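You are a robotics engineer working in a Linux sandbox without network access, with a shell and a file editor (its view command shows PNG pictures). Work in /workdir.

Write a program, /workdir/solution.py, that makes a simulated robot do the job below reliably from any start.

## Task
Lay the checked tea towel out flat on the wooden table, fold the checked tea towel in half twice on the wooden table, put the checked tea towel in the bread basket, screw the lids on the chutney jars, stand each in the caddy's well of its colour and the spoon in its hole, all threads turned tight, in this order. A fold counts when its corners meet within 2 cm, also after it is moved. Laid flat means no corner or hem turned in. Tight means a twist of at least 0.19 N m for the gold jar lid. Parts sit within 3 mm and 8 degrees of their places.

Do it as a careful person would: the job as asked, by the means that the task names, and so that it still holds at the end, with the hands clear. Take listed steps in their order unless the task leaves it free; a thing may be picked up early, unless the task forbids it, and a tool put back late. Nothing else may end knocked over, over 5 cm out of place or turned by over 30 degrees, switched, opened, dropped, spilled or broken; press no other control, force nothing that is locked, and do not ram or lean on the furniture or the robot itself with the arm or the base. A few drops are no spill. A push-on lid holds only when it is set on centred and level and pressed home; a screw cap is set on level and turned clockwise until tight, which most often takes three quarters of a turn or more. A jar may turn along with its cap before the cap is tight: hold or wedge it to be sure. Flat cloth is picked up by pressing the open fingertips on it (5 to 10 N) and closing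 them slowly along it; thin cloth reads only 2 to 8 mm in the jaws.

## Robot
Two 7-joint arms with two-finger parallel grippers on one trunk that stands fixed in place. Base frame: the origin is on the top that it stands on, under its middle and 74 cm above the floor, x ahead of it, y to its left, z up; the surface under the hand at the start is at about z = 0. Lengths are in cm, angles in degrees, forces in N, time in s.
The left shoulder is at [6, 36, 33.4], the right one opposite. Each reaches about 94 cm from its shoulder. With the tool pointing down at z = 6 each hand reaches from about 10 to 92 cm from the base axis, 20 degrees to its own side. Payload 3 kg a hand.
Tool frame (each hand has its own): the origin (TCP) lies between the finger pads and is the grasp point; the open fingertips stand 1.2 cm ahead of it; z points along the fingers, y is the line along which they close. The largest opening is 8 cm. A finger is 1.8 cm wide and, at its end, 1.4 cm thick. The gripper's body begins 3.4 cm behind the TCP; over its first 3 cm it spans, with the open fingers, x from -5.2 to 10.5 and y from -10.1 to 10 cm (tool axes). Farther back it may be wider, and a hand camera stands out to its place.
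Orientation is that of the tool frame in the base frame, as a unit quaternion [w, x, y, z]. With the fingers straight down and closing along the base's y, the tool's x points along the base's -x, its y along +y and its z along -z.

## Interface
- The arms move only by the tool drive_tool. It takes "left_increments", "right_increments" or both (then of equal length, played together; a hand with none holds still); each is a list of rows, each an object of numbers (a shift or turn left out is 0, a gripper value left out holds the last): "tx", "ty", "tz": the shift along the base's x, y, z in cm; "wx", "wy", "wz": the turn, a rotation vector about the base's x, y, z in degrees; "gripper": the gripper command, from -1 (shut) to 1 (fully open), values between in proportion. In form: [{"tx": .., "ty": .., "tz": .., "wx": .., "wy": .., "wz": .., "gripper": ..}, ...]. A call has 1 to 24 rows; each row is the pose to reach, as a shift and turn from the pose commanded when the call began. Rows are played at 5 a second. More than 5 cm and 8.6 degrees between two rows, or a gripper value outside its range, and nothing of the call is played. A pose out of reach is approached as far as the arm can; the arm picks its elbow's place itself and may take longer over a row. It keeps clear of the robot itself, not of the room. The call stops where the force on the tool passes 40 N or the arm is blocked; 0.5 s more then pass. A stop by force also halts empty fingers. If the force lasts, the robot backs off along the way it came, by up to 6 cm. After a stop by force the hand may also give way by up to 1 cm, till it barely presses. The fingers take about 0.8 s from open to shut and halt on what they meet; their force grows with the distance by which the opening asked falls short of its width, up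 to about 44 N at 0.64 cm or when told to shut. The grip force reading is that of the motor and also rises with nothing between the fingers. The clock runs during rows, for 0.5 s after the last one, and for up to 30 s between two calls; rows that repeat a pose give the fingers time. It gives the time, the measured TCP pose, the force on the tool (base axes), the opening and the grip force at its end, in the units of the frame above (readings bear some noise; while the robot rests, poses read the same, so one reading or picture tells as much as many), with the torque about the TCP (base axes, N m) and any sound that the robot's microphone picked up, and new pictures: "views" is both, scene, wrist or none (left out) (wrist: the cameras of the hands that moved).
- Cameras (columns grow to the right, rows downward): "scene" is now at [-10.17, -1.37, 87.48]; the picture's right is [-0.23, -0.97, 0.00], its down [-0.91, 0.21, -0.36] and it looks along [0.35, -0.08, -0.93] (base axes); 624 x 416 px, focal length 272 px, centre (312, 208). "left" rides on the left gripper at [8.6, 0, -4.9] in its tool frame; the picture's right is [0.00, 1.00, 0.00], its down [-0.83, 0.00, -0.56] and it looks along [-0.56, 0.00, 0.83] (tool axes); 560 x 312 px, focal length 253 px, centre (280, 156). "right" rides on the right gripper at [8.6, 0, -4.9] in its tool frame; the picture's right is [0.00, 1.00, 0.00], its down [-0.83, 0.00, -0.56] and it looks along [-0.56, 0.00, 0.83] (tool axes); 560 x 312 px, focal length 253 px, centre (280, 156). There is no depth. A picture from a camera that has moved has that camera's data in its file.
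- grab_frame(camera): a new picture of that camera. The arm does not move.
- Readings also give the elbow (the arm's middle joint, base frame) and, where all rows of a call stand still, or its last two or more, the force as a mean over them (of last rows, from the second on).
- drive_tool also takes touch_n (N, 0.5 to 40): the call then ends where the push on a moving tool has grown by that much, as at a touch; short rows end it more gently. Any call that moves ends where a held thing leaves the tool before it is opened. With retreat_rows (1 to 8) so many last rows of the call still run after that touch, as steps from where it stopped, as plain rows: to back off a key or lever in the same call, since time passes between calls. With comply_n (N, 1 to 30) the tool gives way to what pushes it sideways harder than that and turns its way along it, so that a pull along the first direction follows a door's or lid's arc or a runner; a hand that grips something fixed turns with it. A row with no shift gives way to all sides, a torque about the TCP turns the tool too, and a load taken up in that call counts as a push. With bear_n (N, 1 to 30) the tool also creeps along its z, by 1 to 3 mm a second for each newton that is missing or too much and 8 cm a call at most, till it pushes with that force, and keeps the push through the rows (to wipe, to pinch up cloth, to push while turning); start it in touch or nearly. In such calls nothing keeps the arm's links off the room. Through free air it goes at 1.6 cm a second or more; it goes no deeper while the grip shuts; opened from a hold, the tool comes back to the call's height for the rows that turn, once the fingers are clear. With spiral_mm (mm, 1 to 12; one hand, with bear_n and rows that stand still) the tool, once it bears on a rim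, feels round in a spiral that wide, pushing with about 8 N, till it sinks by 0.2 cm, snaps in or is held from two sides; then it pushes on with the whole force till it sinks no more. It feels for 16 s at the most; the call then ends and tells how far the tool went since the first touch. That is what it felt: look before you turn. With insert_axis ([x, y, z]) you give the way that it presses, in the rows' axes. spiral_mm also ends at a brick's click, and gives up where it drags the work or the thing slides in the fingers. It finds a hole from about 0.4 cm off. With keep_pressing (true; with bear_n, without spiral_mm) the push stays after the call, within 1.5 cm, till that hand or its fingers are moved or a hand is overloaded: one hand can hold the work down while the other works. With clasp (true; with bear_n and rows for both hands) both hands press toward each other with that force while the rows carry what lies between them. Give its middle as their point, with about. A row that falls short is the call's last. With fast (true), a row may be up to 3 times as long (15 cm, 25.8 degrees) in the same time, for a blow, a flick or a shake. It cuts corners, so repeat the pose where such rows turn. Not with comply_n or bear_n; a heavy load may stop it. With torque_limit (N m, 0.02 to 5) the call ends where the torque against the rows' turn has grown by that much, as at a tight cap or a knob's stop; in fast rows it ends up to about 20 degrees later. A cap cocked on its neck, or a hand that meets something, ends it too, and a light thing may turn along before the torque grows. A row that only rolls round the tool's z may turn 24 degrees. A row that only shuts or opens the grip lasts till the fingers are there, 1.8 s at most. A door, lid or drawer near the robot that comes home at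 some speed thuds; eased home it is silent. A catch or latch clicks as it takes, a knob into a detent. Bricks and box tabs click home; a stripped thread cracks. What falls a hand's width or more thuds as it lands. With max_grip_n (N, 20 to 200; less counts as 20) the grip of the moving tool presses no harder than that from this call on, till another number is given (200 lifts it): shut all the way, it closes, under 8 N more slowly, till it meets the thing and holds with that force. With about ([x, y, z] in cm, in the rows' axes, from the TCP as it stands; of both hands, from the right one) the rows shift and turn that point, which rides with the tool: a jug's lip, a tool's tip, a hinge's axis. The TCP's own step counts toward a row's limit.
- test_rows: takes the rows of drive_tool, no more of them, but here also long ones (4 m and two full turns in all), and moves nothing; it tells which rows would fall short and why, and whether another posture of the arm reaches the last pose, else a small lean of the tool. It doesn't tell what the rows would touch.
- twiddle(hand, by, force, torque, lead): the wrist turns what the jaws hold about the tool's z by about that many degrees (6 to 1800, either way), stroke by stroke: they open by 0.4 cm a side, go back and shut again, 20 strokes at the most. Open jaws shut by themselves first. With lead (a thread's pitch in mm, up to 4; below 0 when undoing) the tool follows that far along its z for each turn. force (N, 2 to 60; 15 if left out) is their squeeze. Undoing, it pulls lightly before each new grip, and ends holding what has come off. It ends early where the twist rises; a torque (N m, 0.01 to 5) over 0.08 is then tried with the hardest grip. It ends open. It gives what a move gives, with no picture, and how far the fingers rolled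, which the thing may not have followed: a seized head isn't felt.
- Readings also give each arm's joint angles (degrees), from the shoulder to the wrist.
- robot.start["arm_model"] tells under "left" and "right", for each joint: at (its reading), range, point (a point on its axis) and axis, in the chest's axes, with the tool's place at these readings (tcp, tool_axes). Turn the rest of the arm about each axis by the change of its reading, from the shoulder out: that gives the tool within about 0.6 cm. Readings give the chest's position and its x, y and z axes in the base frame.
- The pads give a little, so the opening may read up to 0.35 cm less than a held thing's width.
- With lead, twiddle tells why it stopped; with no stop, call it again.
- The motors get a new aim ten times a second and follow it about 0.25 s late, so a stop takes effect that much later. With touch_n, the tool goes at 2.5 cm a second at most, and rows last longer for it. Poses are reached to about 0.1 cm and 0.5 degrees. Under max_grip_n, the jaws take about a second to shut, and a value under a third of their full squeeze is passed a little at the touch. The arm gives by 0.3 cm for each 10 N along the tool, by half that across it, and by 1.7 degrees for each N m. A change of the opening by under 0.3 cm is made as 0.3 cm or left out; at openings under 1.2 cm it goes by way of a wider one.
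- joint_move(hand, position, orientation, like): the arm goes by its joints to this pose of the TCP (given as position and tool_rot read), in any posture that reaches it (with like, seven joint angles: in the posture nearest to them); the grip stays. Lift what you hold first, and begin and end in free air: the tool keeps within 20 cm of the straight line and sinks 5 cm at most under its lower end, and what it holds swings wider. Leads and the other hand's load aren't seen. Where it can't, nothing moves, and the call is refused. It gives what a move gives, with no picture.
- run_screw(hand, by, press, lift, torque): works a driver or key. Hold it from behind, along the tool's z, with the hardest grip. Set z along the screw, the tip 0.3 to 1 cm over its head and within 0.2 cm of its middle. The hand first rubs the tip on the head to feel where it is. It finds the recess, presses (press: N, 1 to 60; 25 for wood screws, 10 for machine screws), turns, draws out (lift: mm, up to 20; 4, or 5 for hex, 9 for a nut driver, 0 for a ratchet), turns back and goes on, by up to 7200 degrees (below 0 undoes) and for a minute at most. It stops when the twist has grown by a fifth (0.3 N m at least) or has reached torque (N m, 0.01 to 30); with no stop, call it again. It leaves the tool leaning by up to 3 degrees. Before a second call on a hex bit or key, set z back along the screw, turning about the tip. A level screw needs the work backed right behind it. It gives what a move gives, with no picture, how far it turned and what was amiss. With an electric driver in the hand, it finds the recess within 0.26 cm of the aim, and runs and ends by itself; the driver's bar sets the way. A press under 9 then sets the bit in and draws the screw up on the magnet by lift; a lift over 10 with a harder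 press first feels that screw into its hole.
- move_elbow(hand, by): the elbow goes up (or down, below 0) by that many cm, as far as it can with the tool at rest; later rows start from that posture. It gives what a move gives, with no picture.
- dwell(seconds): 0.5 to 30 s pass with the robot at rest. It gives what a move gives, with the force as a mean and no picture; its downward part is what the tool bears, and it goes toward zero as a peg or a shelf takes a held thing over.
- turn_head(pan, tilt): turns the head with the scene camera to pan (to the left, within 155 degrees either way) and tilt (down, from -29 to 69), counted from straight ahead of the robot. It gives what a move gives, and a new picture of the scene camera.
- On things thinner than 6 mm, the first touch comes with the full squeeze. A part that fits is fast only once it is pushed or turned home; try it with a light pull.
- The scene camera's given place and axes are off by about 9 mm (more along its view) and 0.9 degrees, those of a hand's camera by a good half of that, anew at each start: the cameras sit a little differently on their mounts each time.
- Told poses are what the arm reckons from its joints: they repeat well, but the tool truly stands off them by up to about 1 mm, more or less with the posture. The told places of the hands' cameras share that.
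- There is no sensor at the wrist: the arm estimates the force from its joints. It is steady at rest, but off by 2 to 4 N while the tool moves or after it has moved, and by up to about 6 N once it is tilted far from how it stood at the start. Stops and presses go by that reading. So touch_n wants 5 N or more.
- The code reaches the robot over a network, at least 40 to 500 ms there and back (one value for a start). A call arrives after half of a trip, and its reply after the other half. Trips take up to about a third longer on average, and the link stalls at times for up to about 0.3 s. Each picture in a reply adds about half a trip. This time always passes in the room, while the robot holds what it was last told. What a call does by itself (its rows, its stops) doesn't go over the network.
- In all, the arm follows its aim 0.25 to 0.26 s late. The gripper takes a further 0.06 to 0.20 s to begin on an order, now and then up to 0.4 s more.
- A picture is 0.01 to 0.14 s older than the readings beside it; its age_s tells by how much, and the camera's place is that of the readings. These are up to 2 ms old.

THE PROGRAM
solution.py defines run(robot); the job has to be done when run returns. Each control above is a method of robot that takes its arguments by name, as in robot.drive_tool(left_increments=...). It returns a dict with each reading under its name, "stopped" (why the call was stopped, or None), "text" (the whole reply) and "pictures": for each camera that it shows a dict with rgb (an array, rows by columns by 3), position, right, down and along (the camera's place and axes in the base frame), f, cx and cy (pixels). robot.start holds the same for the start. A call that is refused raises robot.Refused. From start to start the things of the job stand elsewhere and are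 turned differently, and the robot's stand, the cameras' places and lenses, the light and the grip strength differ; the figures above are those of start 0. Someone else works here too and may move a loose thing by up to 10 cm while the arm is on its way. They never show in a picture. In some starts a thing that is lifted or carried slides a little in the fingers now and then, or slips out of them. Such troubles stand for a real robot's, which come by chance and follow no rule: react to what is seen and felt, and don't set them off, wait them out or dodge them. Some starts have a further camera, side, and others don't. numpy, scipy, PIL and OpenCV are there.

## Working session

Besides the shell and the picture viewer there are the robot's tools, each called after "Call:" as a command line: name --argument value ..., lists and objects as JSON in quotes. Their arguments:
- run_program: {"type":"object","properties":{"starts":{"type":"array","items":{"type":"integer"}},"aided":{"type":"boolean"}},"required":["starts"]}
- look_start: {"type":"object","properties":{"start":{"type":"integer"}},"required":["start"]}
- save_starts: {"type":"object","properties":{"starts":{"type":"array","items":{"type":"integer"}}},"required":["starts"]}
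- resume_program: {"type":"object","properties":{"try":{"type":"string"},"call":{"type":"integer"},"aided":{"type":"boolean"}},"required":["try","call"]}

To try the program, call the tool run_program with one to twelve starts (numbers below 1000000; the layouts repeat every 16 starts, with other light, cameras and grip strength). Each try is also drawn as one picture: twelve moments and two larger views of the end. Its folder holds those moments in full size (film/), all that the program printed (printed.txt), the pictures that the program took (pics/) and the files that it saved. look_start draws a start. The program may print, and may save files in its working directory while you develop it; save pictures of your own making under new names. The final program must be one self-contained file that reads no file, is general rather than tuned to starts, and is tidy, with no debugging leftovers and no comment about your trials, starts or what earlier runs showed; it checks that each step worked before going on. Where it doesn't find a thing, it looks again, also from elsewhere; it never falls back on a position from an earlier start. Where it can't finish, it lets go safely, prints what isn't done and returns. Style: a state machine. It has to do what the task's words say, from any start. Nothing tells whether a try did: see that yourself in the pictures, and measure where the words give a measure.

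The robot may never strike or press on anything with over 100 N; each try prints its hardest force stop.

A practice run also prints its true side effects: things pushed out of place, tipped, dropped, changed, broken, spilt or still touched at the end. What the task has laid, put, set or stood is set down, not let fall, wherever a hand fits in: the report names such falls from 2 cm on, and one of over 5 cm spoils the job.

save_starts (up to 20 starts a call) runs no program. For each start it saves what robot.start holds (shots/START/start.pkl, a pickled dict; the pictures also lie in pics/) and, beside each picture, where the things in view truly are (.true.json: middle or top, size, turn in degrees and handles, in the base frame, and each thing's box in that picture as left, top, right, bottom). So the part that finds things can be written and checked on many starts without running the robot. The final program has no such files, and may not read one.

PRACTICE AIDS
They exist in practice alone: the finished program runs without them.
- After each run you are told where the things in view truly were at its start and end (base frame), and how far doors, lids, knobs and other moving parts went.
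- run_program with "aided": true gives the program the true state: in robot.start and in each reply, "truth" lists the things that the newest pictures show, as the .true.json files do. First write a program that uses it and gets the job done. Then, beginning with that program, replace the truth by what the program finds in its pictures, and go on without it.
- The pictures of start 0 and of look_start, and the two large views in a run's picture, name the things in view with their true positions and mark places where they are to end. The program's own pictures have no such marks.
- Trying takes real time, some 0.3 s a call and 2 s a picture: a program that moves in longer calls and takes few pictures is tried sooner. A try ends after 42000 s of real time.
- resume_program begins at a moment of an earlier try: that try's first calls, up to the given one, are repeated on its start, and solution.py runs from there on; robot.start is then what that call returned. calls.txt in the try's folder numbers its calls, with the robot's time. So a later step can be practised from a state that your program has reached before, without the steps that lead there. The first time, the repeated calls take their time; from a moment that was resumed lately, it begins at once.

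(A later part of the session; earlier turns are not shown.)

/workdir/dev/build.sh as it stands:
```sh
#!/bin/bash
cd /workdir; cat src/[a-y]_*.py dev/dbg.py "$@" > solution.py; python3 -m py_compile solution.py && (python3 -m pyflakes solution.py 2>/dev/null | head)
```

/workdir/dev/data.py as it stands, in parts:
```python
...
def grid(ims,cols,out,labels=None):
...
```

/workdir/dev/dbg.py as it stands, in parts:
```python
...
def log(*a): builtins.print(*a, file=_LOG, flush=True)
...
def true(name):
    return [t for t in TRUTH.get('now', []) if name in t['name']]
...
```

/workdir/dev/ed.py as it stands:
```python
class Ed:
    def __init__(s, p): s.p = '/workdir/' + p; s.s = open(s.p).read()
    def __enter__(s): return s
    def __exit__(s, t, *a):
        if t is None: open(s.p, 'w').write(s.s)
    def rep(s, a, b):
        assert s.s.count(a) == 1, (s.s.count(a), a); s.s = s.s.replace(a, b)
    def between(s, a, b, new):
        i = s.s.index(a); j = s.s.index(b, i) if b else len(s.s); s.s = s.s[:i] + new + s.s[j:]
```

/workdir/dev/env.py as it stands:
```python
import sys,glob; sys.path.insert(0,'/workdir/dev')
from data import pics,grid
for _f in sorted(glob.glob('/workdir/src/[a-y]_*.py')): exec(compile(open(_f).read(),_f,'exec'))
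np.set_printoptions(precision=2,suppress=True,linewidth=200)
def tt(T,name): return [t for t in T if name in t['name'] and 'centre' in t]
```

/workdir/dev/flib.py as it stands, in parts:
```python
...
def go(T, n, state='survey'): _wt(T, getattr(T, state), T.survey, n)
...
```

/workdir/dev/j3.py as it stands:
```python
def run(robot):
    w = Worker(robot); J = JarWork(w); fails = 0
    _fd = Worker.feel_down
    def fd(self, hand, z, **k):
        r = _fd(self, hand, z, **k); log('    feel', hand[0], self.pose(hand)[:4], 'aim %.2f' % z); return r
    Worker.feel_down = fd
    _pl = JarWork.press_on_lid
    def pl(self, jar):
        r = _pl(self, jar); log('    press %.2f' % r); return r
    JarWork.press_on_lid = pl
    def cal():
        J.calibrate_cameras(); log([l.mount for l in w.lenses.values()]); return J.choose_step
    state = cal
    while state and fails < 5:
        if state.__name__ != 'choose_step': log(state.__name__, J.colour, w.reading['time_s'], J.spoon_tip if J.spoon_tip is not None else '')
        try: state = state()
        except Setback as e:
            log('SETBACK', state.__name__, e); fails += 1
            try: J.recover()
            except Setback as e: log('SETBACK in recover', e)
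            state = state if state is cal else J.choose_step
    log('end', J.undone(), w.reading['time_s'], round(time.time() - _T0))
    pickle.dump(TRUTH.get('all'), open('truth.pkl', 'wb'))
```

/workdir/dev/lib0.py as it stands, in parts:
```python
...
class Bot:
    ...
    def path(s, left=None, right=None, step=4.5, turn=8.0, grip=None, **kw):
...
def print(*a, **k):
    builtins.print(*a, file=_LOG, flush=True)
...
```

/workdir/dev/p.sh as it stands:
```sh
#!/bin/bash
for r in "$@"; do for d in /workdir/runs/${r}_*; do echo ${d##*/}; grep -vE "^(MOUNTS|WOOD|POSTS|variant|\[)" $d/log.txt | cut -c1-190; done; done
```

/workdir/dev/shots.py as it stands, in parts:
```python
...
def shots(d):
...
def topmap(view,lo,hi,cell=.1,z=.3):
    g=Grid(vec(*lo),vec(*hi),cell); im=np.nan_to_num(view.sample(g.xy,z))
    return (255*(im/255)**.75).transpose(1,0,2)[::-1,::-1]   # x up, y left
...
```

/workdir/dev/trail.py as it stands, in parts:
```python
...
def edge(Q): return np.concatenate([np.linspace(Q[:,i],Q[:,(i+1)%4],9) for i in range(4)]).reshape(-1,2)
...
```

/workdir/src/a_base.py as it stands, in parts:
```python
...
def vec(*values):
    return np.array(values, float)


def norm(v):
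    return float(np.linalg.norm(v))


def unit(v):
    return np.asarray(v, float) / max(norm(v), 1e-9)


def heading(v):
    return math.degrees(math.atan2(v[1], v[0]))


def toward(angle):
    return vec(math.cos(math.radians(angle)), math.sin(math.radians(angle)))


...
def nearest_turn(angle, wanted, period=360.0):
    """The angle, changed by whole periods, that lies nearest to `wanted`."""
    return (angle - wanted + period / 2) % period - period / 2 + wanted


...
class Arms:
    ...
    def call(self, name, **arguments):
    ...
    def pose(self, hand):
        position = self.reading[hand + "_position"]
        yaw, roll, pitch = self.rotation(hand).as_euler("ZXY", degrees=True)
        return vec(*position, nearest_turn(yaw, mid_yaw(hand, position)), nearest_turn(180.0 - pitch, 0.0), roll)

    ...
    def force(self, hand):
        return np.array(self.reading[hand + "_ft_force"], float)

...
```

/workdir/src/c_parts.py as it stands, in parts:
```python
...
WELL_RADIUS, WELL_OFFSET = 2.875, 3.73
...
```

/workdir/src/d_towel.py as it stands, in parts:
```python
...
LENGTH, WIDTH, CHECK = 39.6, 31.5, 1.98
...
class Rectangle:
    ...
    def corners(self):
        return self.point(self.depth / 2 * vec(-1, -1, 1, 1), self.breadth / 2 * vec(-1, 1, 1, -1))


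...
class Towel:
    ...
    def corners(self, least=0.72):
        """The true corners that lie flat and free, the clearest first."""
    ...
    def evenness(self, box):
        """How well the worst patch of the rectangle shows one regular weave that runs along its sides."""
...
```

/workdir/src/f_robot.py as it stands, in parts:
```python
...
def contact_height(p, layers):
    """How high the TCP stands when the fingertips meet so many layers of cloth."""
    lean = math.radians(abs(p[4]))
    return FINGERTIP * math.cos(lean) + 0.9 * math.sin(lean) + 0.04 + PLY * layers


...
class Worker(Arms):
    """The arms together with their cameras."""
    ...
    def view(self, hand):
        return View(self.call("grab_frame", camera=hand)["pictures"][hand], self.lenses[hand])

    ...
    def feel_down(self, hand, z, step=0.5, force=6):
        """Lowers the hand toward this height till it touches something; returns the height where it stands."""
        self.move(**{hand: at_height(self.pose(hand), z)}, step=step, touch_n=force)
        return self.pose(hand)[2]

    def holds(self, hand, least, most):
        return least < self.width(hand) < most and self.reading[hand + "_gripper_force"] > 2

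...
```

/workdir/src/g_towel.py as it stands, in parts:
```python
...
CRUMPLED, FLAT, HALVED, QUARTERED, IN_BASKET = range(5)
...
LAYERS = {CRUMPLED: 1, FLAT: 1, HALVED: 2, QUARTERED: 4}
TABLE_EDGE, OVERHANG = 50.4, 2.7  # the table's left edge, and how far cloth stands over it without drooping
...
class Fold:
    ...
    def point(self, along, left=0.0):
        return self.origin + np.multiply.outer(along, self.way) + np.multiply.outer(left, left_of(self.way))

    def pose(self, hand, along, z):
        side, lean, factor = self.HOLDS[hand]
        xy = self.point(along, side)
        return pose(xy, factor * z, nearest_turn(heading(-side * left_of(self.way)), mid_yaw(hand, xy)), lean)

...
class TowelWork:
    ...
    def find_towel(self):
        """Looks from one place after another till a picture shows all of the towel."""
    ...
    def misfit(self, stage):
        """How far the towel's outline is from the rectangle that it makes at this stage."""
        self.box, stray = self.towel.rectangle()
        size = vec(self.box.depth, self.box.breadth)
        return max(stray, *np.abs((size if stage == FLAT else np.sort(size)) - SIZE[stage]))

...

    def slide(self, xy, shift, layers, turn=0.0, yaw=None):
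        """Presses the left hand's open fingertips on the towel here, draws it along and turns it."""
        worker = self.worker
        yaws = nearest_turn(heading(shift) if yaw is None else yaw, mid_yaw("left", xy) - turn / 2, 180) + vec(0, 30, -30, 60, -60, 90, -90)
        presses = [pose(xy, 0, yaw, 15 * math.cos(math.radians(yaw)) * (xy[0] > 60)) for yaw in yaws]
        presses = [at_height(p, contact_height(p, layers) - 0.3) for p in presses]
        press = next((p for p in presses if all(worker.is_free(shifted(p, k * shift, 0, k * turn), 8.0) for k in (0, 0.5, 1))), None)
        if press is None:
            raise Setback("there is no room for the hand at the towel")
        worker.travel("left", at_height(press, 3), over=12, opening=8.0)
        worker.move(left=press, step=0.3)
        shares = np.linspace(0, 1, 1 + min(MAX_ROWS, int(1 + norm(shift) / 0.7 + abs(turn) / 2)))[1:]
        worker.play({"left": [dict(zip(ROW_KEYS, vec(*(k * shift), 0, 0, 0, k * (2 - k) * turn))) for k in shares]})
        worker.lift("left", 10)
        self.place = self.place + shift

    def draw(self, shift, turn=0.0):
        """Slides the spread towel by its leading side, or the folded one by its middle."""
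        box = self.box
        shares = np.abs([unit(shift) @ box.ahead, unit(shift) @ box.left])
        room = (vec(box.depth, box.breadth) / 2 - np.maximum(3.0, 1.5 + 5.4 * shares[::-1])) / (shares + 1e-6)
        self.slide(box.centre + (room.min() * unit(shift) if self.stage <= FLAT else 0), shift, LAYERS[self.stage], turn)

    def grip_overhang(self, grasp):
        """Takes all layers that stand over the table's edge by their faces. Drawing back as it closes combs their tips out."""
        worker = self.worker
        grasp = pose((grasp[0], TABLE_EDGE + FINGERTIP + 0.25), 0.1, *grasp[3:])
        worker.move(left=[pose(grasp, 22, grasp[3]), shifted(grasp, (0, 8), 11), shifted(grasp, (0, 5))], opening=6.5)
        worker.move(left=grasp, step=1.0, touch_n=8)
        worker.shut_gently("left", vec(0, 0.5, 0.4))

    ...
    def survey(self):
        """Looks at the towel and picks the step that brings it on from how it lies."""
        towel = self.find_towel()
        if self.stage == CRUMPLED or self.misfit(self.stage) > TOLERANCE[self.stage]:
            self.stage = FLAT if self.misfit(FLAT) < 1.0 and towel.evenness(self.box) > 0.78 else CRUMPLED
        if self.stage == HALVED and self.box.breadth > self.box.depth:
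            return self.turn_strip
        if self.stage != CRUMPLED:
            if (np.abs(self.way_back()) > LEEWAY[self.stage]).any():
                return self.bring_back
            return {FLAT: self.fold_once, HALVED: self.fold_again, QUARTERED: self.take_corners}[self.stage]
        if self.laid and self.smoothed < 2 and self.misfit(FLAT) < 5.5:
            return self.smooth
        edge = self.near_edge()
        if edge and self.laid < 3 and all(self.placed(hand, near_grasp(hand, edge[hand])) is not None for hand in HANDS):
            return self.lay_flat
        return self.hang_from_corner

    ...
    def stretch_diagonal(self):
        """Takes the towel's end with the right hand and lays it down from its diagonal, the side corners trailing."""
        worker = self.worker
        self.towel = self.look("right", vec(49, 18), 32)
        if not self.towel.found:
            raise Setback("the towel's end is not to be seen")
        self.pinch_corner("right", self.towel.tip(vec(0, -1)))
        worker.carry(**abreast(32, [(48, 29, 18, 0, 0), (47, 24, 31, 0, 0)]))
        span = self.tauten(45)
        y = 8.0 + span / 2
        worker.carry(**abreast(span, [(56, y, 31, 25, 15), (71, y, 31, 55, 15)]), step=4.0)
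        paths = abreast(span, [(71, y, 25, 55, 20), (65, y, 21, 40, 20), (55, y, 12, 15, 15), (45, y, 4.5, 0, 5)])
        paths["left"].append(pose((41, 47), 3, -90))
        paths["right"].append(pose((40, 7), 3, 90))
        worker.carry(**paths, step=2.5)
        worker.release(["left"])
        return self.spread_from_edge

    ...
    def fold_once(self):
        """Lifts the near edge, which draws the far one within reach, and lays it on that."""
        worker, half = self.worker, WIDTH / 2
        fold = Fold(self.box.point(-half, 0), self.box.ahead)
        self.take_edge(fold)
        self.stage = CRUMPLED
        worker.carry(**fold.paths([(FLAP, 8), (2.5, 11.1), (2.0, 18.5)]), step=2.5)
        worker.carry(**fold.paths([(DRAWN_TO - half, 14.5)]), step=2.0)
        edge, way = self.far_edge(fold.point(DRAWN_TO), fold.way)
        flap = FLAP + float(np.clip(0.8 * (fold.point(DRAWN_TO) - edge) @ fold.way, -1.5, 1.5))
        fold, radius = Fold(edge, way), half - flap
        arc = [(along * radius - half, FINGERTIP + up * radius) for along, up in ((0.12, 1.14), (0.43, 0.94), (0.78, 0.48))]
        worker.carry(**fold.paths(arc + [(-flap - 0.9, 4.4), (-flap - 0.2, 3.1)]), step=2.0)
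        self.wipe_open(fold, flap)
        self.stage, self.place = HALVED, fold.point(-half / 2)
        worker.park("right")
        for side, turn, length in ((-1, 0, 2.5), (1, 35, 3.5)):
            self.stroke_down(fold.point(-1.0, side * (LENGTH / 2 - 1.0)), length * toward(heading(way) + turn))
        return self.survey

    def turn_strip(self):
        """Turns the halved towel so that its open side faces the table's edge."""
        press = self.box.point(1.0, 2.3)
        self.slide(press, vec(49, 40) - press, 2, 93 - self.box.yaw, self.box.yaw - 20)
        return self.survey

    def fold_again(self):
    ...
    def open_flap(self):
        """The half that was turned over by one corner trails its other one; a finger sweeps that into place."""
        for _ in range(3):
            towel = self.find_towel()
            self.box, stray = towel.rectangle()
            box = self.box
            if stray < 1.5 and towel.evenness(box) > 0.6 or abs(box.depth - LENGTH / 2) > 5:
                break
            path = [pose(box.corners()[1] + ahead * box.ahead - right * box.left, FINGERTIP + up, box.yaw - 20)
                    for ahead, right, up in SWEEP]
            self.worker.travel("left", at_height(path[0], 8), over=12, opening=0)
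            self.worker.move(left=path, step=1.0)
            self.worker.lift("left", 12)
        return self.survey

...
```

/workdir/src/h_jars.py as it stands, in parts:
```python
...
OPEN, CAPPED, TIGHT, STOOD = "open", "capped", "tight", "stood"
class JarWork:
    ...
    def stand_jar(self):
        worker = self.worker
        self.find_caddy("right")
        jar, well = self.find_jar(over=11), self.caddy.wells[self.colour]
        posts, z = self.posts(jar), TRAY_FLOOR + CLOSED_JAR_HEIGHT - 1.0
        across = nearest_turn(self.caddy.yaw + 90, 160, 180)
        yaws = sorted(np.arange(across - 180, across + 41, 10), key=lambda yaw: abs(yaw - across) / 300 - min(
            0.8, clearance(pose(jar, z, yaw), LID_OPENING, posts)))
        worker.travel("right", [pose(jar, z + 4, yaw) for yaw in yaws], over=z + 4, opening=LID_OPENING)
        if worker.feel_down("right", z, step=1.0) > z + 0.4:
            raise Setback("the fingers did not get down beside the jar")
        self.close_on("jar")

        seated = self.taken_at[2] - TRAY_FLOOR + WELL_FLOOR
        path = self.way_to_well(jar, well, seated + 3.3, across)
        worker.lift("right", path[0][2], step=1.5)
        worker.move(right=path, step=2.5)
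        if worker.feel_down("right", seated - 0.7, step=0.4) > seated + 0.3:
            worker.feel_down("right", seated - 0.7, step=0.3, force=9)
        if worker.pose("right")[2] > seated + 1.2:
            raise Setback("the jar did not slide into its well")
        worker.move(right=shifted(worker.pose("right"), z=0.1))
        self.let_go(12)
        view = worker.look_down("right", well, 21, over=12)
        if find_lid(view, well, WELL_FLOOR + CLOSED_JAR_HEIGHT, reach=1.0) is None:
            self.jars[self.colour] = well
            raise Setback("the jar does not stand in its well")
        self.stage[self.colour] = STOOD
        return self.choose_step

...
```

Call:
resume_program --try "176_start49" --call 222 --aided true

```text
start 49: the program ran to its end; ended at 434 s after 11 calls; force stops 0; side effects: none; picture: runs/180_start49/film.png
truly, at the start (base frame, cm): checked tea towel middle [22.6, -24.2, 1.8], its own corners [[19.6, -16.6, 0.1], [14.1, -22.2, 2.0], [29.0, -35.4, 0.3], [36.9, -20.6, 0.1]], 31% lying open; wooden table top [36.9, -26.2, 0.0], turned -90.0 degrees; wooden caddy middle [23.9, 1.7, 1.2], turned -74.0 degrees; cilantro chutney jar middle [30.9, 18.0, 3.0], turned -93.0 degrees; tomato chutney jar middle [23.2, 18.5, 3.0], turned -93.0 degrees; chutney spoon middle [19.1, 15.5, 6.3], turned -93.0 degrees; gold jar lid middle [15.4, 18.9, 1.1], turned -93.0 degrees; gold jar lid middle [7.6, 19.4, 1.1], turned -93.0 degrees; leaflet middle [63.5, -19.4, 13.3], turned -84.0 degrees; bread basket middle [16.4, -58.5, 2.0], turned -92.0 degrees
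truly, at the end (base frame, cm): checked tea towel middle [57.8, 45.3, 0.4], its own corners [[66.6, 53.1, -0.4], [67.0, 52.6, -0.2], [67.1, 52.9, 1.0], [67.1, 52.7, -0.1]], 26% lying open; wooden table top [36.9, -26.2, 0.0], turned -90.0 degrees; wooden caddy middle [23.9, 1.7, 1.2], turned -74.0 degrees; cilantro chutney jar middle [30.9, 18.0, 3.0], turned -93.0 degrees; tomato chutney jar middle [23.2, 18.5, 3.0], turned -93.0 degrees; chutney spoon middle [19.1, 15.5, 6.3], turned -93.0 degrees; gold jar lid middle [15.4, 18.9, 1.1], turned -93.0 degrees; gold jar lid middle [7.6, 19.4, 1.1], turned -93.0 degrees; bread basket middle [16.4, -58.5, 2.0], turned -92.0 degrees
```

```bash
cd /workdir; dev/p.sh 179 180; python3 dev/shots.py 6 0.12 42,24,78,58 179:open_flap: 180:open_flap:; for s in 43 44 46; do sed -n '/^take_spoon/,$p' runs/176_start$s/log.txt | grep -v noreach | cut -c1-130 | tr '\n' ';'; echo; done
```

```text
179_start45
open_flap  385.7 call 223
   look o True [56.27 45.24] 19.2x16.4 y-0.7 s4.99 e0.37 (66.0,37.2|0.89) (46.8,53.8|0.89) 
         open 0.26 top 3.4 [[65.8,52.8,-0.5],[65.9,52.6,-0.5],[66.7,52.9,1.2],[66.2,52.5,-0.4]] SPREAD 1.93
   look o True [57.16 45.07] 20.6x16.4 y-0.1 s0.57 e0.88 (46.8,36.8|0.86) (67.7,53.1|0.85) (46.9,53.6|0.83) (67.7,37.2|0.75) 
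         open 0.25 top 2.0 [[66.0,52.8,-0.4],[66.1,52.6,-0.5],[67.2,52.7,1.0],[66.5,52.6,-0.4]] SPREAD 1.86
end call 234
180_start49
open_flap  415.7 call 222
   look o True [56.19 45.53] 19.6x16.3 y-1.5 s3.92 e0.18 (46.8,54.1|0.82) (66.2,37.4|0.81) (66.2,49.5|0.68) (46.3,37.6|0.61) 
         open 0.25 top 3.3 [[65.9,53.0,-0.5],[66.2,52.4,-0.3],[66.1,53.3,0.8],[66.3,52.3,-0.1]] SPREAD 1.42
   look o True [57.69 44.99] 20.6x16.4 y1.7 s0.86 e0.90 (47.8,36.3|0.89) (47.2,53.0|0.89) (68.4,37.3|0.86) (67.7,53.2|0.77) 
         open 0.26 top 1.9 [[66.6,53.1,-0.4],[67.0,52.6,-0.2],[67.1,52.9,1.0],[67.1,52.7,-0.1]] SPREAD 1.50
end call 233
take_spoon green 490.8 call 279;   grip left 0.78;cap_jar green 521.0 call 307;   grip right 5.34;screw_lid green 547.3 call 325;cap_jar red 610.1 call 362;   grip right 5.34;screw_lid red 639.0 call 389;stand_jar red 702.6 call 426;   grip right 5.42;SETBACK the jar did not slide into its well;stand_jar: the jar did not slide into its well;recover red 723.2 call 440;stand_jar red 739.4 call 455;   grip right 5.42;SETBACK the jar did not slide into its well;stand_jar: the jar did not slide into its well;recover red 759.7 call 469;stand_jar red 775.7 call 484;   grip right 5.42;stand_jar green 808.4 call 512;   grip right 5.34;stand_spoon green 836.2 call 531;check_result green 859.0 call 548;The job is done.;end call 557 2018;
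take_spoon green 496.0 call 293;   grip left 0.78;cap_jar green 527.5 call 321;   grip right 5.31;screw_lid green 553.7 call 339;cap_jar red 617.3 call 376;   grip right 5.33;screw_lid red 644.3 call 399;stand_jar red 708.2 call 436;   grip right 5.43;stand_jar green 743.4 call 465;   grip right 5.45;  STOP 760.3 stopped in row 6 (right hand): the held thing left the tool; the commanded pose is now the measured one;SETBACK stopped in row 6 (right hand): the held thing left the tool;stand_jar: stopped in row 6 (right hand): the held thing left the tool;recover green 760.3 call 477;stand_jar green 772.6 call 489;   grip right 5.45;stand_spoon green 802.1 call 509;check_result green 824.5 call 526;The job is done.;end call 535 2077;
take_spoon green 526.5 call 266;   grip left 0.79;cap_jar green 562.5 call 294;   grip right 5.32;screw_lid green 592.7 call 312;cap_jar red 676.2 call 368;   grip right 5.3;screw_lid red 708.3 call 395;stand_jar red 781.4 call 438;   grip right 5.43;SETBACK the jar did not slide into its well;stand_jar: the jar did not slide into its well;recover red 805.5 call 452;stand_jar red 824.5 call 466;   grip right 5.43;stand_jar green 861.1 call 494;   grip right 5.28;stand_spoon green 892.1 call 513;check_result green 943.6 call 548;The job is done.;end call 557 2306;
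```

View /tmp/m.png

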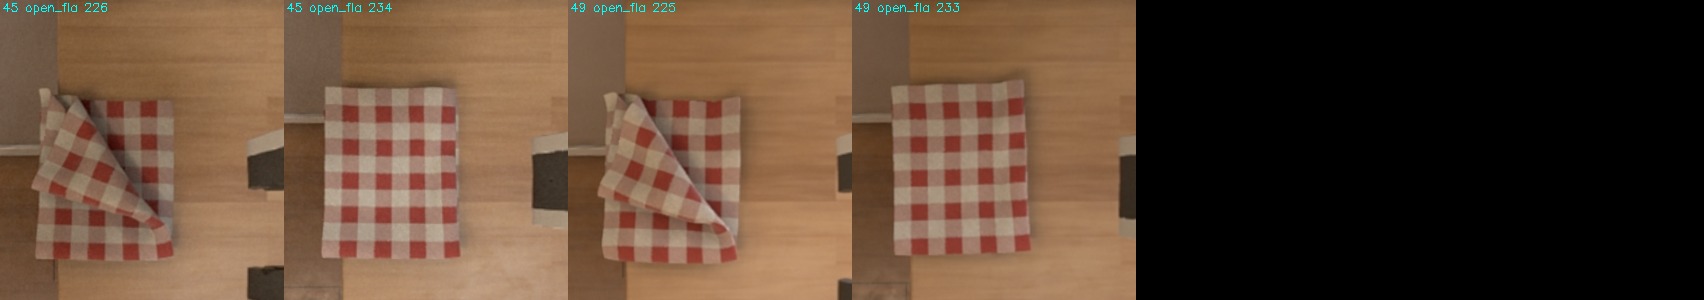

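```bash
cd /workdir; sed -n 1,30p src/c_parts.py; sed -n '/^class Caddy/,/^def /p' src/c_parts.py; python3 - <<'E'
s=open('/workdir/dev/j3.py').read()
s=s.replace("""log('    feel', hand[0], self.pose(hand)[:4], 'aim %.2f' % z); return r""","""tell(self, hand, z); return r""")
s=s.replace("""    Worker.feel_down = fd
""","""    Worker.feel_down = fd
    def tell(w, hand, z):
        if hand == 'left' or not w.holds('right', 4.5, 5.8): return
        p, F = w.pose(hand), w.force(hand); w.view('right'); col = 'cilantro' if J.colour == 'green' else 'tomato'
        if not true(col) or not true('caddy'): w.call('grab_frame', camera='scene')
        try:
            j = true(col)[0]; jc = np.array(j['centre']); L = min(true('gold'), key=lambda x: norm(np.array(x['centre'])[:2] - jc[:2]))
            if J.stage[J.colour] == OPEN: log('    lid dz %.2f' % (p[2] - z - 1), np.array(L['centre']) - jc); return
            c = true('caddy')[0]; well = min((np.array(c['centre'][:2]) + s * WELL_OFFSET * toward(c['yaw'] + 90) for s in (-1, 1)), key=lambda q: norm(q - J.caddy.wells[J.colour]))
            log('    jar dz %.2f' % (p[2] - z - .7), 'est', J.caddy.wells[J.colour] - well, 'tcp', p[:2] - well, 'jar', jc[:2] - well, jc[2], 'lid', np.array(L['centre'][:2]) - well, 'tilt', j.get('tilt'), 'F', F, 'yaw %d %d' % (J.taken_at[3], p[3]), 'g', w.reading['right_gripper_force'])
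        except Exception as e: log('    ?', repr(e))
""").replace("log('    press %.2f' % r); ","")
open('/workdir/dev/j3.py','w').write(s)
E
dev/build.sh dev/j3.py
```

```text
# ---------------------------------------------------------------- finding the jars, lids and caddy

COLOURS = ("green", "red")
LID_RADIUS, LID_HEIGHT = 2.7, 1.4
TRAY_FLOOR = 0.4
JAR_HEIGHT, CLOSED_JAR_HEIGHT = 5.2, 5.6
CHUTNEY_RADIUS, CHUTNEY_LEVEL = 2.15, 5.0
CADDY_TOP, WELL_FLOOR = 2.4, 0.6
WELL_RADIUS, WELL_OFFSET = 2.875, 3.73
HOLE_OFFSET = 2.92
HOLDER_TOP, SPOON_TOP = 2.6, 12.3


def colour_mask(view, rgb, colour):
    red, yellow = view.tint(rgb)
    with np.errstate(invalid="ignore"):
        if colour == "green":
            return (red < -0.25) & (yellow - red > 0.25)
        if colour == "red":
            return (red > 0.1) & (red - yellow > 0.33)
        return (red > -0.25) & (red < 0.35) & (yellow > 0.24)


def find_discs(view, colour, z, radius, near, reach):
    """Rough middles of the round patches of one colour at the level z, the nearest first."""
    grid = Grid(near - reach - 2 * radius, near + reach + 2 * radius, 0.15)
    mask = colour_mask(view, view.sample(grid.xy, z), colour)
    filled = grid.mean_over(mask, radius)
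class Caddy:
    """Where the caddy stands, from the middles of its two wells."""

    def __init__(self, green, red):
        self.centre = (green + red) / 2
        self.along = unit(red - green)
        self.yaw = heading(self.along) - 90
        self.wells = {"green": self.centre - WELL_OFFSET * self.along, "red": self.centre + WELL_OFFSET * self.along}
        self.hole = self.centre + HOLE_OFFSET * toward(self.yaw)


def find_well(view, floor):
```

Call:
run_program --starts '[43,46,32,39,44,22]' --aided true

```text
start 43: the program ran to its end; ended at 345 s after 267 calls; force stops 1, the hardest at 40 N; side effects: none; picture: runs/181_start43/film.png
truly, at the start (base frame, cm): checked tea towel middle [22.6, -24.2, 1.8], its own corners [[19.6, -16.6, 0.1], [14.1, -22.2, 2.0], [29.0, -35.4, 0.3], [36.9, -20.6, 0.1]], 31% lying open; wooden table top [36.9, -26.2, 0.0], turned -90.0 degrees; bread basket top [20.9, -57.5, 0.5], turned -90.0 degrees; wooden caddy middle [23.4, 5.2, 1.2], turned -102.0 degrees; cilantro chutney jar middle [31.3, 18.0, 3.0], turned -89.0 degrees; tomato chutney jar middle [23.5, 18.0, 3.0], turned -89.0 degrees; chutney spoon middle [19.6, 14.7, 6.3], turned -89.0 degrees; gold jar lid middle [15.7, 17.9, 1.1], turned -89.0 degrees; gold jar lid middle [7.9, 17.8, 1.1], turned -89.0 degrees; leaflet middle [65.8, -23.5, 13.3], turned -91.0 degrees; bread basket middle [20.9, -57.5, 2.0], turned -90.0 degrees
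truly, at the end (base frame, cm): checked tea towel middle [22.6, -24.2, 1.8], its own corners [[19.6, -16.6, 0.1], [14.1, -22.2, 2.0], [29.0, -35.4, 0.3], [36.9, -20.6, 0.1]], 31% lying open; wooden table top [36.9, -26.2, 0.0], turned -90.0 degrees; bread basket top [20.9, -57.5, 0.5], turned -90.0 degrees; wooden caddy middle [23.4, 5.2, 1.2], turned -103.0 degrees; cilantro chutney jar middle [19.8, 6.1, 3.2], turned 77.0 degrees; tomato chutney jar middle [27.0, 4.5, 3.2], turned 47.0 degrees; chutney spoon middle [22.8, 2.3, 6.5], turned -93.0 degrees; gold jar lid middle [19.8, 6.1, 5.5], turned 27.0 degrees; gold jar lid middle [27.0, 4.5, 5.5], turned 29.0 degrees; narrow dish middle [19.6, 18.1, 1.3], turned -89.0 degrees; bread basket middle [20.9, -57.5, 2.0], turned -90.0 degrees; leaflet middle [65.8, -23.5, 13.3], turned -91.0 degrees

start 46: the program ran to its end; ended at 472 s after 324 calls; force stops 0; side effects: none; picture: runs/181_start46/film.png
truly, at the start (base frame, cm): checked tea towel middle [22.6, -24.2, 1.8], its own corners [[19.6, -16.6, 0.1], [14.1, -22.2, 2.0], [29.0, -35.4, 0.3], [36.9, -20.6, 0.1]], 31% lying open; wooden table top [36.9, -26.2, 0.0], turned -90.0 degrees; wooden caddy middle [21.1, 2.8, 1.2], turned -120.0 degrees; cilantro chutney jar middle [31.3, 21.0, 3.0], turned -84.0 degrees; tomato chutney jar middle [23.6, 20.3, 3.0], turned -84.0 degrees; chutney spoon middle [20.0, 16.7, 6.3], turned -84.0 degrees; gold jar lid middle [15.8, 19.5, 1.1], turned -84.0 degrees; gold jar lid middle [8.0, 18.7, 1.1], turned -84.0 degrees; leaflet middle [65.0, -21.6, 13.3], turned -87.0 degrees; bread basket middle [19.6, -56.9, 2.0], turned -84.0 degrees
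truly, at the end (base frame, cm): checked tea towel middle [22.6, -24.2, 1.8], its own corners [[19.6, -16.6, 0.1], [14.1, -22.2, 2.0], [29.0, -35.4, 0.3], [36.9, -20.6, 0.1]], 31% lying open; wooden table top [36.9, -26.2, 0.0], turned -90.0 degrees; wooden caddy middle [21.3, 2.7, 1.2], turned -120.0 degrees; cilantro chutney jar middle [18.1, 4.5, 3.2], turned 53.0 degrees; tomato chutney jar middle [24.5, 0.8, 3.2], turned 53.0 degrees; chutney spoon middle [20.3, 0.6, 6.5], turned -116.0 degrees; gold jar lid middle [18.1, 4.5, 5.5], turned 3.0 degrees; gold jar lid middle [24.5, 0.8, 5.5], turned 36.0 degrees; narrow dish middle [19.7, 20.1, 1.3], turned -84.0 degrees; bread basket middle [19.6, -56.9, 2.0], turned -84.0 degrees

start 32: the program ran to its end; ended at 386 s after 265 calls; force stops 1, the hardest at 40 N; side effects: none; picture: runs/181_start32/film.png
truly, at the start (base frame, cm): checked tea towel middle [22.6, -24.2, 1.8], its own corners [[19.6, -16.6, 0.1], [14.1, -22.2, 2.0], [29.0, -35.4, 0.3], [36.9, -20.6, 0.1]], 31% lying open; wooden table top [36.9, -26.2, 0.0], turned -90.0 degrees; bread basket top [20.7, -56.4, 0.5], turned -77.0 degrees; wooden caddy middle [22.1, 2.3, 1.2], turned -101.0 degrees; cilantro chutney jar middle [30.8, 18.6, 3.0], turned -85.0 degrees; tomato chutney jar middle [23.0, 18.0, 3.0], turned -85.0 degrees; chutney spoon middle [19.4, 14.4, 6.3], turned -85.0 degrees; gold jar lid middle [15.2, 17.3, 1.1], turned -85.0 degrees; gold jar lid middle [7.4, 16.6, 1.1], turned -85.0 degrees; leaflet middle [64.6, -24.0, 13.3], turned -90.0 degrees; bread basket middle [20.7, -56.4, 2.0], turned -77.0 degrees
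truly, at the end (base frame, cm): checked tea towel middle [22.6, -24.2, 1.8], its own corners [[19.6, -16.6, 0.1], [14.1, -22.2, 2.0], [29.0, -35.4, 0.3], [36.9, -20.6, 0.1]], 31% lying open; wooden table top [36.9, -26.2, 0.0], turned -90.0 degrees; bread basket top [20.7, -56.4, 0.5], turned -77.0 degrees; wooden caddy middle [22.2, 2.1, 1.2], turned -101.0 degrees; cilantro chutney jar middle [18.7, 2.8, 3.2], turned 51.0 degrees; tomato chutney jar middle [25.9, 1.3, 3.2], turned 58.0 degrees; chutney spoon middle [21.7, -0.8, 6.5], turned -98.0 degrees; gold jar lid middle [18.7, 2.8, 5.5], turned -4.0 degrees; gold jar lid middle [25.9, 1.3, 5.5], turned 44.0 degrees; narrow dish middle [19.1, 17.8, 1.3], turned -85.0 degrees; bread basket middle [20.7, -56.4, 2.0], turned -77.0 degrees; leaflet middle [64.6, -24.0, 13.3], turned -90.0 degrees

start 39: the program ran to its end; ended at 363 s after 290 calls; force stops 0; side effects: none; picture: runs/181_start39/film.png
truly, at the start (base frame, cm): checked tea towel middle [22.6, -24.2, 1.8], its own corners [[19.6, -16.6, 0.1], [14.1, -22.2, 2.0], [29.0, -35.4, 0.3], [36.9, -20.6, 0.1]], 31% lying open; wooden table top [36.9, -26.2, 0.0], turned -90.0 degrees; wooden caddy middle [18.1, 4.0, 1.2], turned -104.0 degrees; cilantro chutney jar middle [30.9, 20.2, 3.0], turned -84.0 degrees; tomato chutney jar middle [23.2, 19.4, 3.0], turned -84.0 degrees; chutney spoon middle [19.6, 15.8, 6.3], turned -84.0 degrees; gold jar lid middle [15.4, 18.5, 1.1], turned -84.0 degrees; gold jar lid middle [7.7, 17.6, 1.1], turned -84.0 degrees; leaflet middle [64.2, -19.4, 13.3], turned -94.0 degrees; bread basket middle [18.5, -58.3, 2.0], turned -86.0 degrees
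truly, at the end (base frame, cm): checked tea towel middle [22.6, -24.2, 1.8], its own corners [[19.6, -16.6, 0.1], [14.1, -22.2, 2.0], [29.0, -35.4, 0.3], [36.9, -20.6, 0.1]], 31% lying open; wooden table top [36.9, -26.2, 0.0], turned -90.0 degrees; wooden caddy middle [18.1, 4.1, 1.2], turned -104.0 degrees; cilantro chutney jar middle [14.5, 5.0, 3.2], turned 54.0 degrees; tomato chutney jar middle [21.7, 3.3, 3.2], turned 52.0 degrees; chutney spoon middle [42.8, 17.9, 0.4], turned -13.0 degrees; gold jar lid middle [14.5, 5.0, 5.5], turned 4.0 degrees; gold jar lid middle [21.7, 3.3, 5.5], turned 35.0 degrees; bread basket middle [18.5, -58.3, 2.0], turned -86.0 degrees; leaflet middle [64.2, -19.4, 13.3], turned -94.0 degrees; narrow dish middle [19.4, 19.1, 1.3], turned -83.0 degrees

start 44: the program ran to its end; ended at 103 s after 115 calls; force stops 0; side effects: none; picture: runs/181_start44/film.png
truly, at the start (base frame, cm): checked tea towel middle [22.6, -24.2, 1.8], its own corners [[19.6, -16.6, 0.1], [14.1, -22.2, 2.0], [29.0, -35.4, 0.3], [36.9, -20.6, 0.1]], 31% lying open; wooden table top [36.9, -26.2, 0.0], turned -90.0 degrees; wooden caddy middle [22.7, 3.1, 1.2], turned -76.0 degrees; cilantro chutney jar middle [31.1, 17.5, 3.0], turned -90.0 degrees; tomato chutney jar middle [23.3, 17.5, 3.0], turned -90.0 degrees; chutney spoon middle [19.4, 14.3, 6.3], turned -90.0 degrees; gold jar lid middle [15.5, 17.5, 1.1], turned -90.0 degrees; gold jar lid middle [7.7, 17.5, 1.1], turned -90.0 degrees; bread basket middle [22.8, -56.3, 2.0], turned -83.0 degrees; leaflet middle [65.8, -21.2, 13.3], turned -92.0 degrees
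truly, at the end (base frame, cm): checked tea towel middle [22.6, -24.2, 1.8], its own corners [[19.6, -16.6, 0.1], [14.1, -22.2, 2.0], [29.0, -35.4, 0.3], [36.9, -20.6, 0.1]], 31% lying open; wooden table top [36.9, -26.2, 0.0], turned -90.0 degrees; wooden caddy middle [22.7, 3.1, 1.2], turned -76.0 degrees; cilantro chutney jar middle [31.1, 17.5, 3.0], turned -90.0 degrees; tomato chutney jar middle [23.3, 17.5, 3.0], turned -90.0 degrees; chutney spoon middle [65.5, 41.8, 0.4], turned -86.0 degrees; gold jar lid middle [15.5, 17.5, 1.1], turned -90.0 degrees; gold jar lid middle [7.7, 17.5, 1.1], turned -90.0 degrees; narrow dish middle [19.4, 17.5, 1.3], turned -90.0 degrees; bread basket middle [22.8, -56.3, 2.0], turned -83.0 degrees

start 22: the program ran to its end; ended at 359 s after 266 calls; force stops 0; side effects: none; picture: runs/181_start22/film.png
truly, at the start (base frame, cm): checked tea towel middle [22.6, -24.2, 1.8], its own corners [[19.6, -16.6, 0.1], [14.1, -22.2, 2.0], [29.0, -35.4, 0.3], [36.9, -20.6, 0.1]], 31% lying open; wooden table top [36.9, -26.2, 0.0], turned -90.0 degrees; wooden caddy middle [20.6, 4.2, 1.2], turned -80.0 degrees; cilantro chutney jar middle [31.3, 18.7, 3.0], turned -92.0 degrees; tomato chutney jar middle [23.5, 18.9, 3.0], turned -92.0 degrees; chutney spoon middle [19.5, 15.8, 6.3], turned -92.0 degrees; gold jar lid middle [15.7, 19.1, 1.1], turned -92.0 degrees; gold jar lid middle [7.9, 19.3, 1.1], turned -92.0 degrees; leaflet middle [63.0, -21.8, 13.3], turned -87.0 degrees; bread basket middle [22.2, -57.5, 2.0], turned -87.0 degrees
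truly, at the end (base frame, cm): checked tea towel middle [22.6, -24.2, 1.8], its own corners [[19.6, -16.6, 0.1], [14.1, -22.2, 2.0], [29.0, -35.4, 0.3], [36.9, -20.6, 0.1]], 31% lying open; wooden table top [36.9, -26.2, 0.0], turned -90.0 degrees; wooden caddy middle [20.6, 4.3, 1.2], turned -80.0 degrees; cilantro chutney jar middle [17.0, 3.6, 3.2], turned 47.0 degrees; tomato chutney jar middle [24.3, 5.0, 3.2], turned 44.0 degrees; chutney spoon middle [21.2, 1.4, 6.5], turned -72.0 degrees; gold jar lid middle [17.0, 3.6, 5.5], turned -4.0 degrees; gold jar lid middle [24.3, 5.0, 5.5], turned 24.0 degrees; narrow dish middle [19.6, 19.2, 1.3], turned -91.0 degrees; bread basket middle [22.2, -57.5, 2.0], turned -87.0 degrees; leaflet middle [63.0, -21.8, 13.3], turned -87.0 degrees
```

```bash
cd /workdir; dev/p.sh 181 | grep -E "^181|dz|SETB|STOP|^end|\?"
```

```text
181_start22
    lid dz 0.03 [0.  0.  2.6]
    lid dz 0.37 [0.  0.  2.6]
    jar dz 0.02 est [-0.05  0.03] tcp [-0.03  0.07] jar [0.03 0.05] 3.2 lid [0.03 0.05] tilt 0 F [ 1.7 -1.1 -1. ] yaw 190 190 g 23.4
    jar dz 0.02 est [-0.03  0.04] tcp [0.01 0.07] jar [0.07 0.05] 3.2 lid [0.07 0.05] tilt 0 F [ 1.8 -1.7  2.2] yaw 191 191 g 23.0
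end [] 358.7 480
181_start32
    lid dz 0.12 [0.  0.  2.6]
    lid dz -0.01 [0.  0.  2.6]
  STOP 269.8 stopped in row 6 (right hand): the force on the tool passed its limit at 40 N (the readings are from after the stop); the commanded pose is 
    jar dz 0.01 est [-0.01 -0.09] tcp [-0.01 -0.12] jar [-0.06 -0.09] 3.2 lid [-0.06 -0.09] tilt 0 F [ 1.1 -0.8  0.7] yaw 168 168 g 24.8
    jar dz 1.46 est [ 0.04 -0.02] tcp [ 0.08 -0.04] jar [ 0.06 -0.01] 4.7 lid [ 0.06 -0.01] tilt 0 F [ 1.1 -0.1 -3.1] yaw 168 168 g 25.0
    jar dz 0.04 est [-0.06 -0.02] tcp [ 0.   -0.04] jar [ 0.06 -0.01] 3.2 lid [ 0.06 -0.01] tilt 0 F [ 0.6 -1.1 -2.5] yaw 168 168 g 25.7
end [] 386.0 494
181_start39
    lid dz 0.01 [0.  0.  2.6]
    lid dz 0.03 [0.  0.  2.6]
    jar dz 0.04 est [0.14 0.06] tcp [0.14 0.13] jar [0.08 0.2 ] 3.2 lid [-0.02  0.2 ] tilt 1 F [-0.2 -2.   0.9] yaw 166 166 g 31.7
    jar dz 0.00 est [ 0.1  -0.05] tcp [0.14 0.03] jar [0.02 0.1 ] 3.2 lid [0.02 0.1 ] tilt 0 F [ 0.6  0.  -1.9] yaw 166 166 g 31.7
  STOP 332.9 stopped in row 11 (left hand): the held thing left the tool; the commanded pose is now the measured one
SETBACK stand_spoon stopped in row 11 (left hand): the held thing left the tool
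SETBACK choose_step the spoon has slipped from the hand
SETBACK take_spoon the spoon is no longer where it was
SETBACK take_spoon the spoon is no longer where it was
SETBACK take_spoon the spoon is not to be seen
end ['standing the spoon in its hole'] 362.7 440
181_start43
    lid dz 0.03 [0.  0.  2.6]
  STOP 157.4 stopped in row 6 (right hand): the force on the tool passed its limit at 40 N (the readings are from after the stop); the commanded pose is 
    lid dz 0.01 [0.  0.  2.6]
    jar dz -0.02 est [0.1  0.07] tcp [0.09 0.13] jar [0.05 0.08] 3.2 lid [0.05 0.08] tilt 0 F [-0.7 -1.9  1.1] yaw 167 167 g 30.9
    jar dz -0.02 est [0.08 0.06] tcp [0.1  0.11] jar [0.03 0.06] 3.2 lid [0.03 0.06] tilt 0 F [-0.2  1.1 -2. ] yaw 168 168 g 31.0
end [] 345.1 437
181_start44
  STOP 72.6 stopped in row 21 (left hand): the held thing left the tool; the commanded pose is now the measured one
SETBACK take_spoon stopped in row 21 (left hand): the held thing left the tool
SETBACK choose_step the spoon has slipped from the hand
SETBACK take_spoon the spoon is no longer where it was
SETBACK take_spoon the spoon is no longer where it was
SETBACK take_spoon the spoon is no longer where it was
end ['screwing the lid on the green jar', 'screwing the lid on the red jar', 'standing the green jar in its well', 'standing the red jar in its well', 'standing the spoon in its hole'] 102.9
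181_start46
    lid dz 0.03 [0.  0.  2.6]
    lid dz 0.01 [0.  0.  2.6]
    jar dz 1.50 est [ 0.09 -0.07] tcp [ 0.15 -0.07] jar [ 0.17 -0.04] 4.7 lid [ 0.17 -0.14] tilt 1 F [1.2 0.5 2.2] yaw 149 150 g 41.2
    jar dz 1.46 est [-0.01 -0.07] tcp [-0.03 -0.04] jar [-0.03 -0.04] 4.6 lid [-0.03 -0.04] tilt 1 F [0.8 0.1 0. ] yaw 149 150 g 41.7
SETBACK stand_jar the jar did not slide into its well
    jar dz 0.34 est [-0.01 -0.07] tcp [-1.15 19.33] jar [-1.13 19.27] 3.0 lid [-1.13 19.27] tilt 0 F [1.1 1.3 1.3] yaw 149 150 g 40.7
    jar dz 1.43 est [-0.03  0.03] tcp [-0.09  0.06] jar [-0.03  0.06] 4.6 lid [-0.03  0.06] tilt 0 F [ 0.2  1.4 -1. ] yaw 150 150 g 42.0
    jar dz 0.01 est [-0.03  0.03] tcp [-0.09 -0.02] jar [-0.03 -0.04] 3.2 lid [-0.03 -0.04] tilt 0 F [0.3 0.3 3.1] yaw 150 150 g 42.1
    jar dz 0.00 est [ 0.05 -0.05] tcp [ 0.03 -0.05] jar [ 0.03 -0.06] 3.2 lid [ 0.03 -0.06] tilt 0 F [ 1.3 -0.8  4.1] yaw 149 149 g 40.9
end [] 471.9 610
```

```bash
cd /workdir
python3 - <<'E'
import sys; sys.path.insert(0,'dev')
from ed import Ed
with Ed('src/h_jars.py') as e:
    e.rep('''        if worker.feel_down("right", seated - 0.7, step=0.4) > seated + 0.3:
            worker.feel_down("right", seated - 0.7, step=0.3, force=9)
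''', '''        for force in (6, 9, 13, 17):
            if worker.feel_down("right", seated - 0.7, step=0.35, force=force) < seated + 0.3:
                break
''')
with Ed('src/g_towel.py') as e:
    e.between('    def draw(self, shift, turn=0.0):', '    def grip_overhang', '''    def draw(self, shift, turn=0.0):
        """Slides and turns the towel: a spread one by its leading side, a strip nearer to the end that has farther to go."""
        box, offset = self.box, np.zeros(2)
        if self.stage <= FLAT:
            shares = np.abs([unit(shift) @ box.ahead, unit(shift) @ box.left])
            room = (vec(box.depth, box.breadth) / 2 - np.maximum(3.0, 1.5 + 5.4 * shares[::-1])) / (shares + 1e-6)
            offset = room.min() * unit(shift)
        elif self.stage == HALVED:
            offset = np.clip(turn * shift[1] / 4, -4, 9) * box.ahead
        way = shift + norm(offset) * toward(heading(offset) + turn) - offset
        self.slide(box.centre + offset, way, LAYERS[self.stage], turn, box.yaw + 90 if self.stage == HALVED else heading(shift))

''')
    e.rep('def slide(self, xy, shift, layers, turn=0.0, yaw=None):', 'def slide(self, xy, shift, turn, yaw):')
    e.rep('way, LAYERS[self.stage], turn, box', 'way, turn, box')
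    e.rep('nearest_turn(heading(shift) if yaw is None else yaw, mid', 'nearest_turn(yaw, mid')
    e.rep('contact_height(p, layers) - 0.3)', 'contact_height(p, LAYERS[self.stage]) - 0.3)')
    e.rep('''        """Turns the halved towel so that its open side faces the table's edge."""
        press = self.box.point(1.0, 2.3)
        self.slide(press, vec(49, 40) - press, 2, 93 - self.box.yaw, self.box.yaw - 20)
        return self.survey
''', '''        """Turns the halved towel till its open side nearly faces the table's edge."""
        press = self.box.point(1.0, 2.3)
        self.slide(press, vec(44, 43) - press, 80 - self.box.yaw, self.box.yaw - 20)
        return self.survey

    def stretch_strip(self):
        """Draws a ridge out of the halved towel."""
        self.smoothed += 1
        self.slide(self.box.point(self.box.depth / 2 - 4, 0), 3 * self.box.ahead, 0, self.box.yaw)
        return self.survey
''')
    e.rep('''        towel = self.find_towel()
        if self.stage == CRUMPLED or''', '''        towel = self.find_towel()
        if self.stage == HALVED and self.misfit(HALVED) < 4 and WIDTH < self.box.depth < LENGTH - 0.4 and self.smoothed < 2:
            return self.stretch_strip
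        if self.stage == CRUMPLED or''')
    e.rep('self.stage, self.place = HALVED, fold.point(-half / 2)', 'self.stage, self.place, self.smoothed = HALVED, fold.point(-half / 2), 0')
    e.rep('''            if stray < 1.5 and towel.evenness(box) > 0.6 or abs(box.depth - LENGTH / 2) > 5:
                break
''', '''            if abs(box.depth - LENGTH / 2) > 5 or abs(box.yaw) > 20:
                break
            if stray < 1.5 and towel.evenness(box) > 0.6:
                self.draw(vec(0, TABLE_EDGE - 1.0 - box.corners()[:, 1].max()))  # the fold is judged with all of it on the table
                break
''')
E
ls runs | sed 's/_.*//' | uniq | while read r; do n=$(ls runs/${r}_*/pics/*.png 2>/dev/null | wc -l); [ $n -gt 100 ] && echo -n "$r:$n "; done; python3 - <<'E'
import sys; sys.path.insert(0,'/workdir/dev')
from shots import *
ims=[];lab=[]
for d in sorted(glob.glob('/workdir/runs/1[3-7][0-9]_start*')):
    if not os.path.exists(d+'/log.txt') or 'spread_from_edge' not in open(d+'/log.txt').read() or d.split('/')[-1][:3] in('134','136','135'): continue
    try: S=shots(d)
    except Exception: continue
    for a,b,c in zip(S,S[1:],S[2:]+[('end',)]):
        if a[0]=='spread_from_edge' and b[0]=='survey' and (a[1]>1 or c[0]=='hang_from_corner'):
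            ims.append(topmap(b[4](),(30,0),(78,54),.22)); lab.append('%s %d'%(d.split('/')[-1].replace('_start',' '),b[2]))
print(len(ims)); grid(ims[:40],8,'/tmp/m.png',lab)
E
```

```text
134:185 135:616 136:356 137:158 159:856 176:714 181:274 17
```

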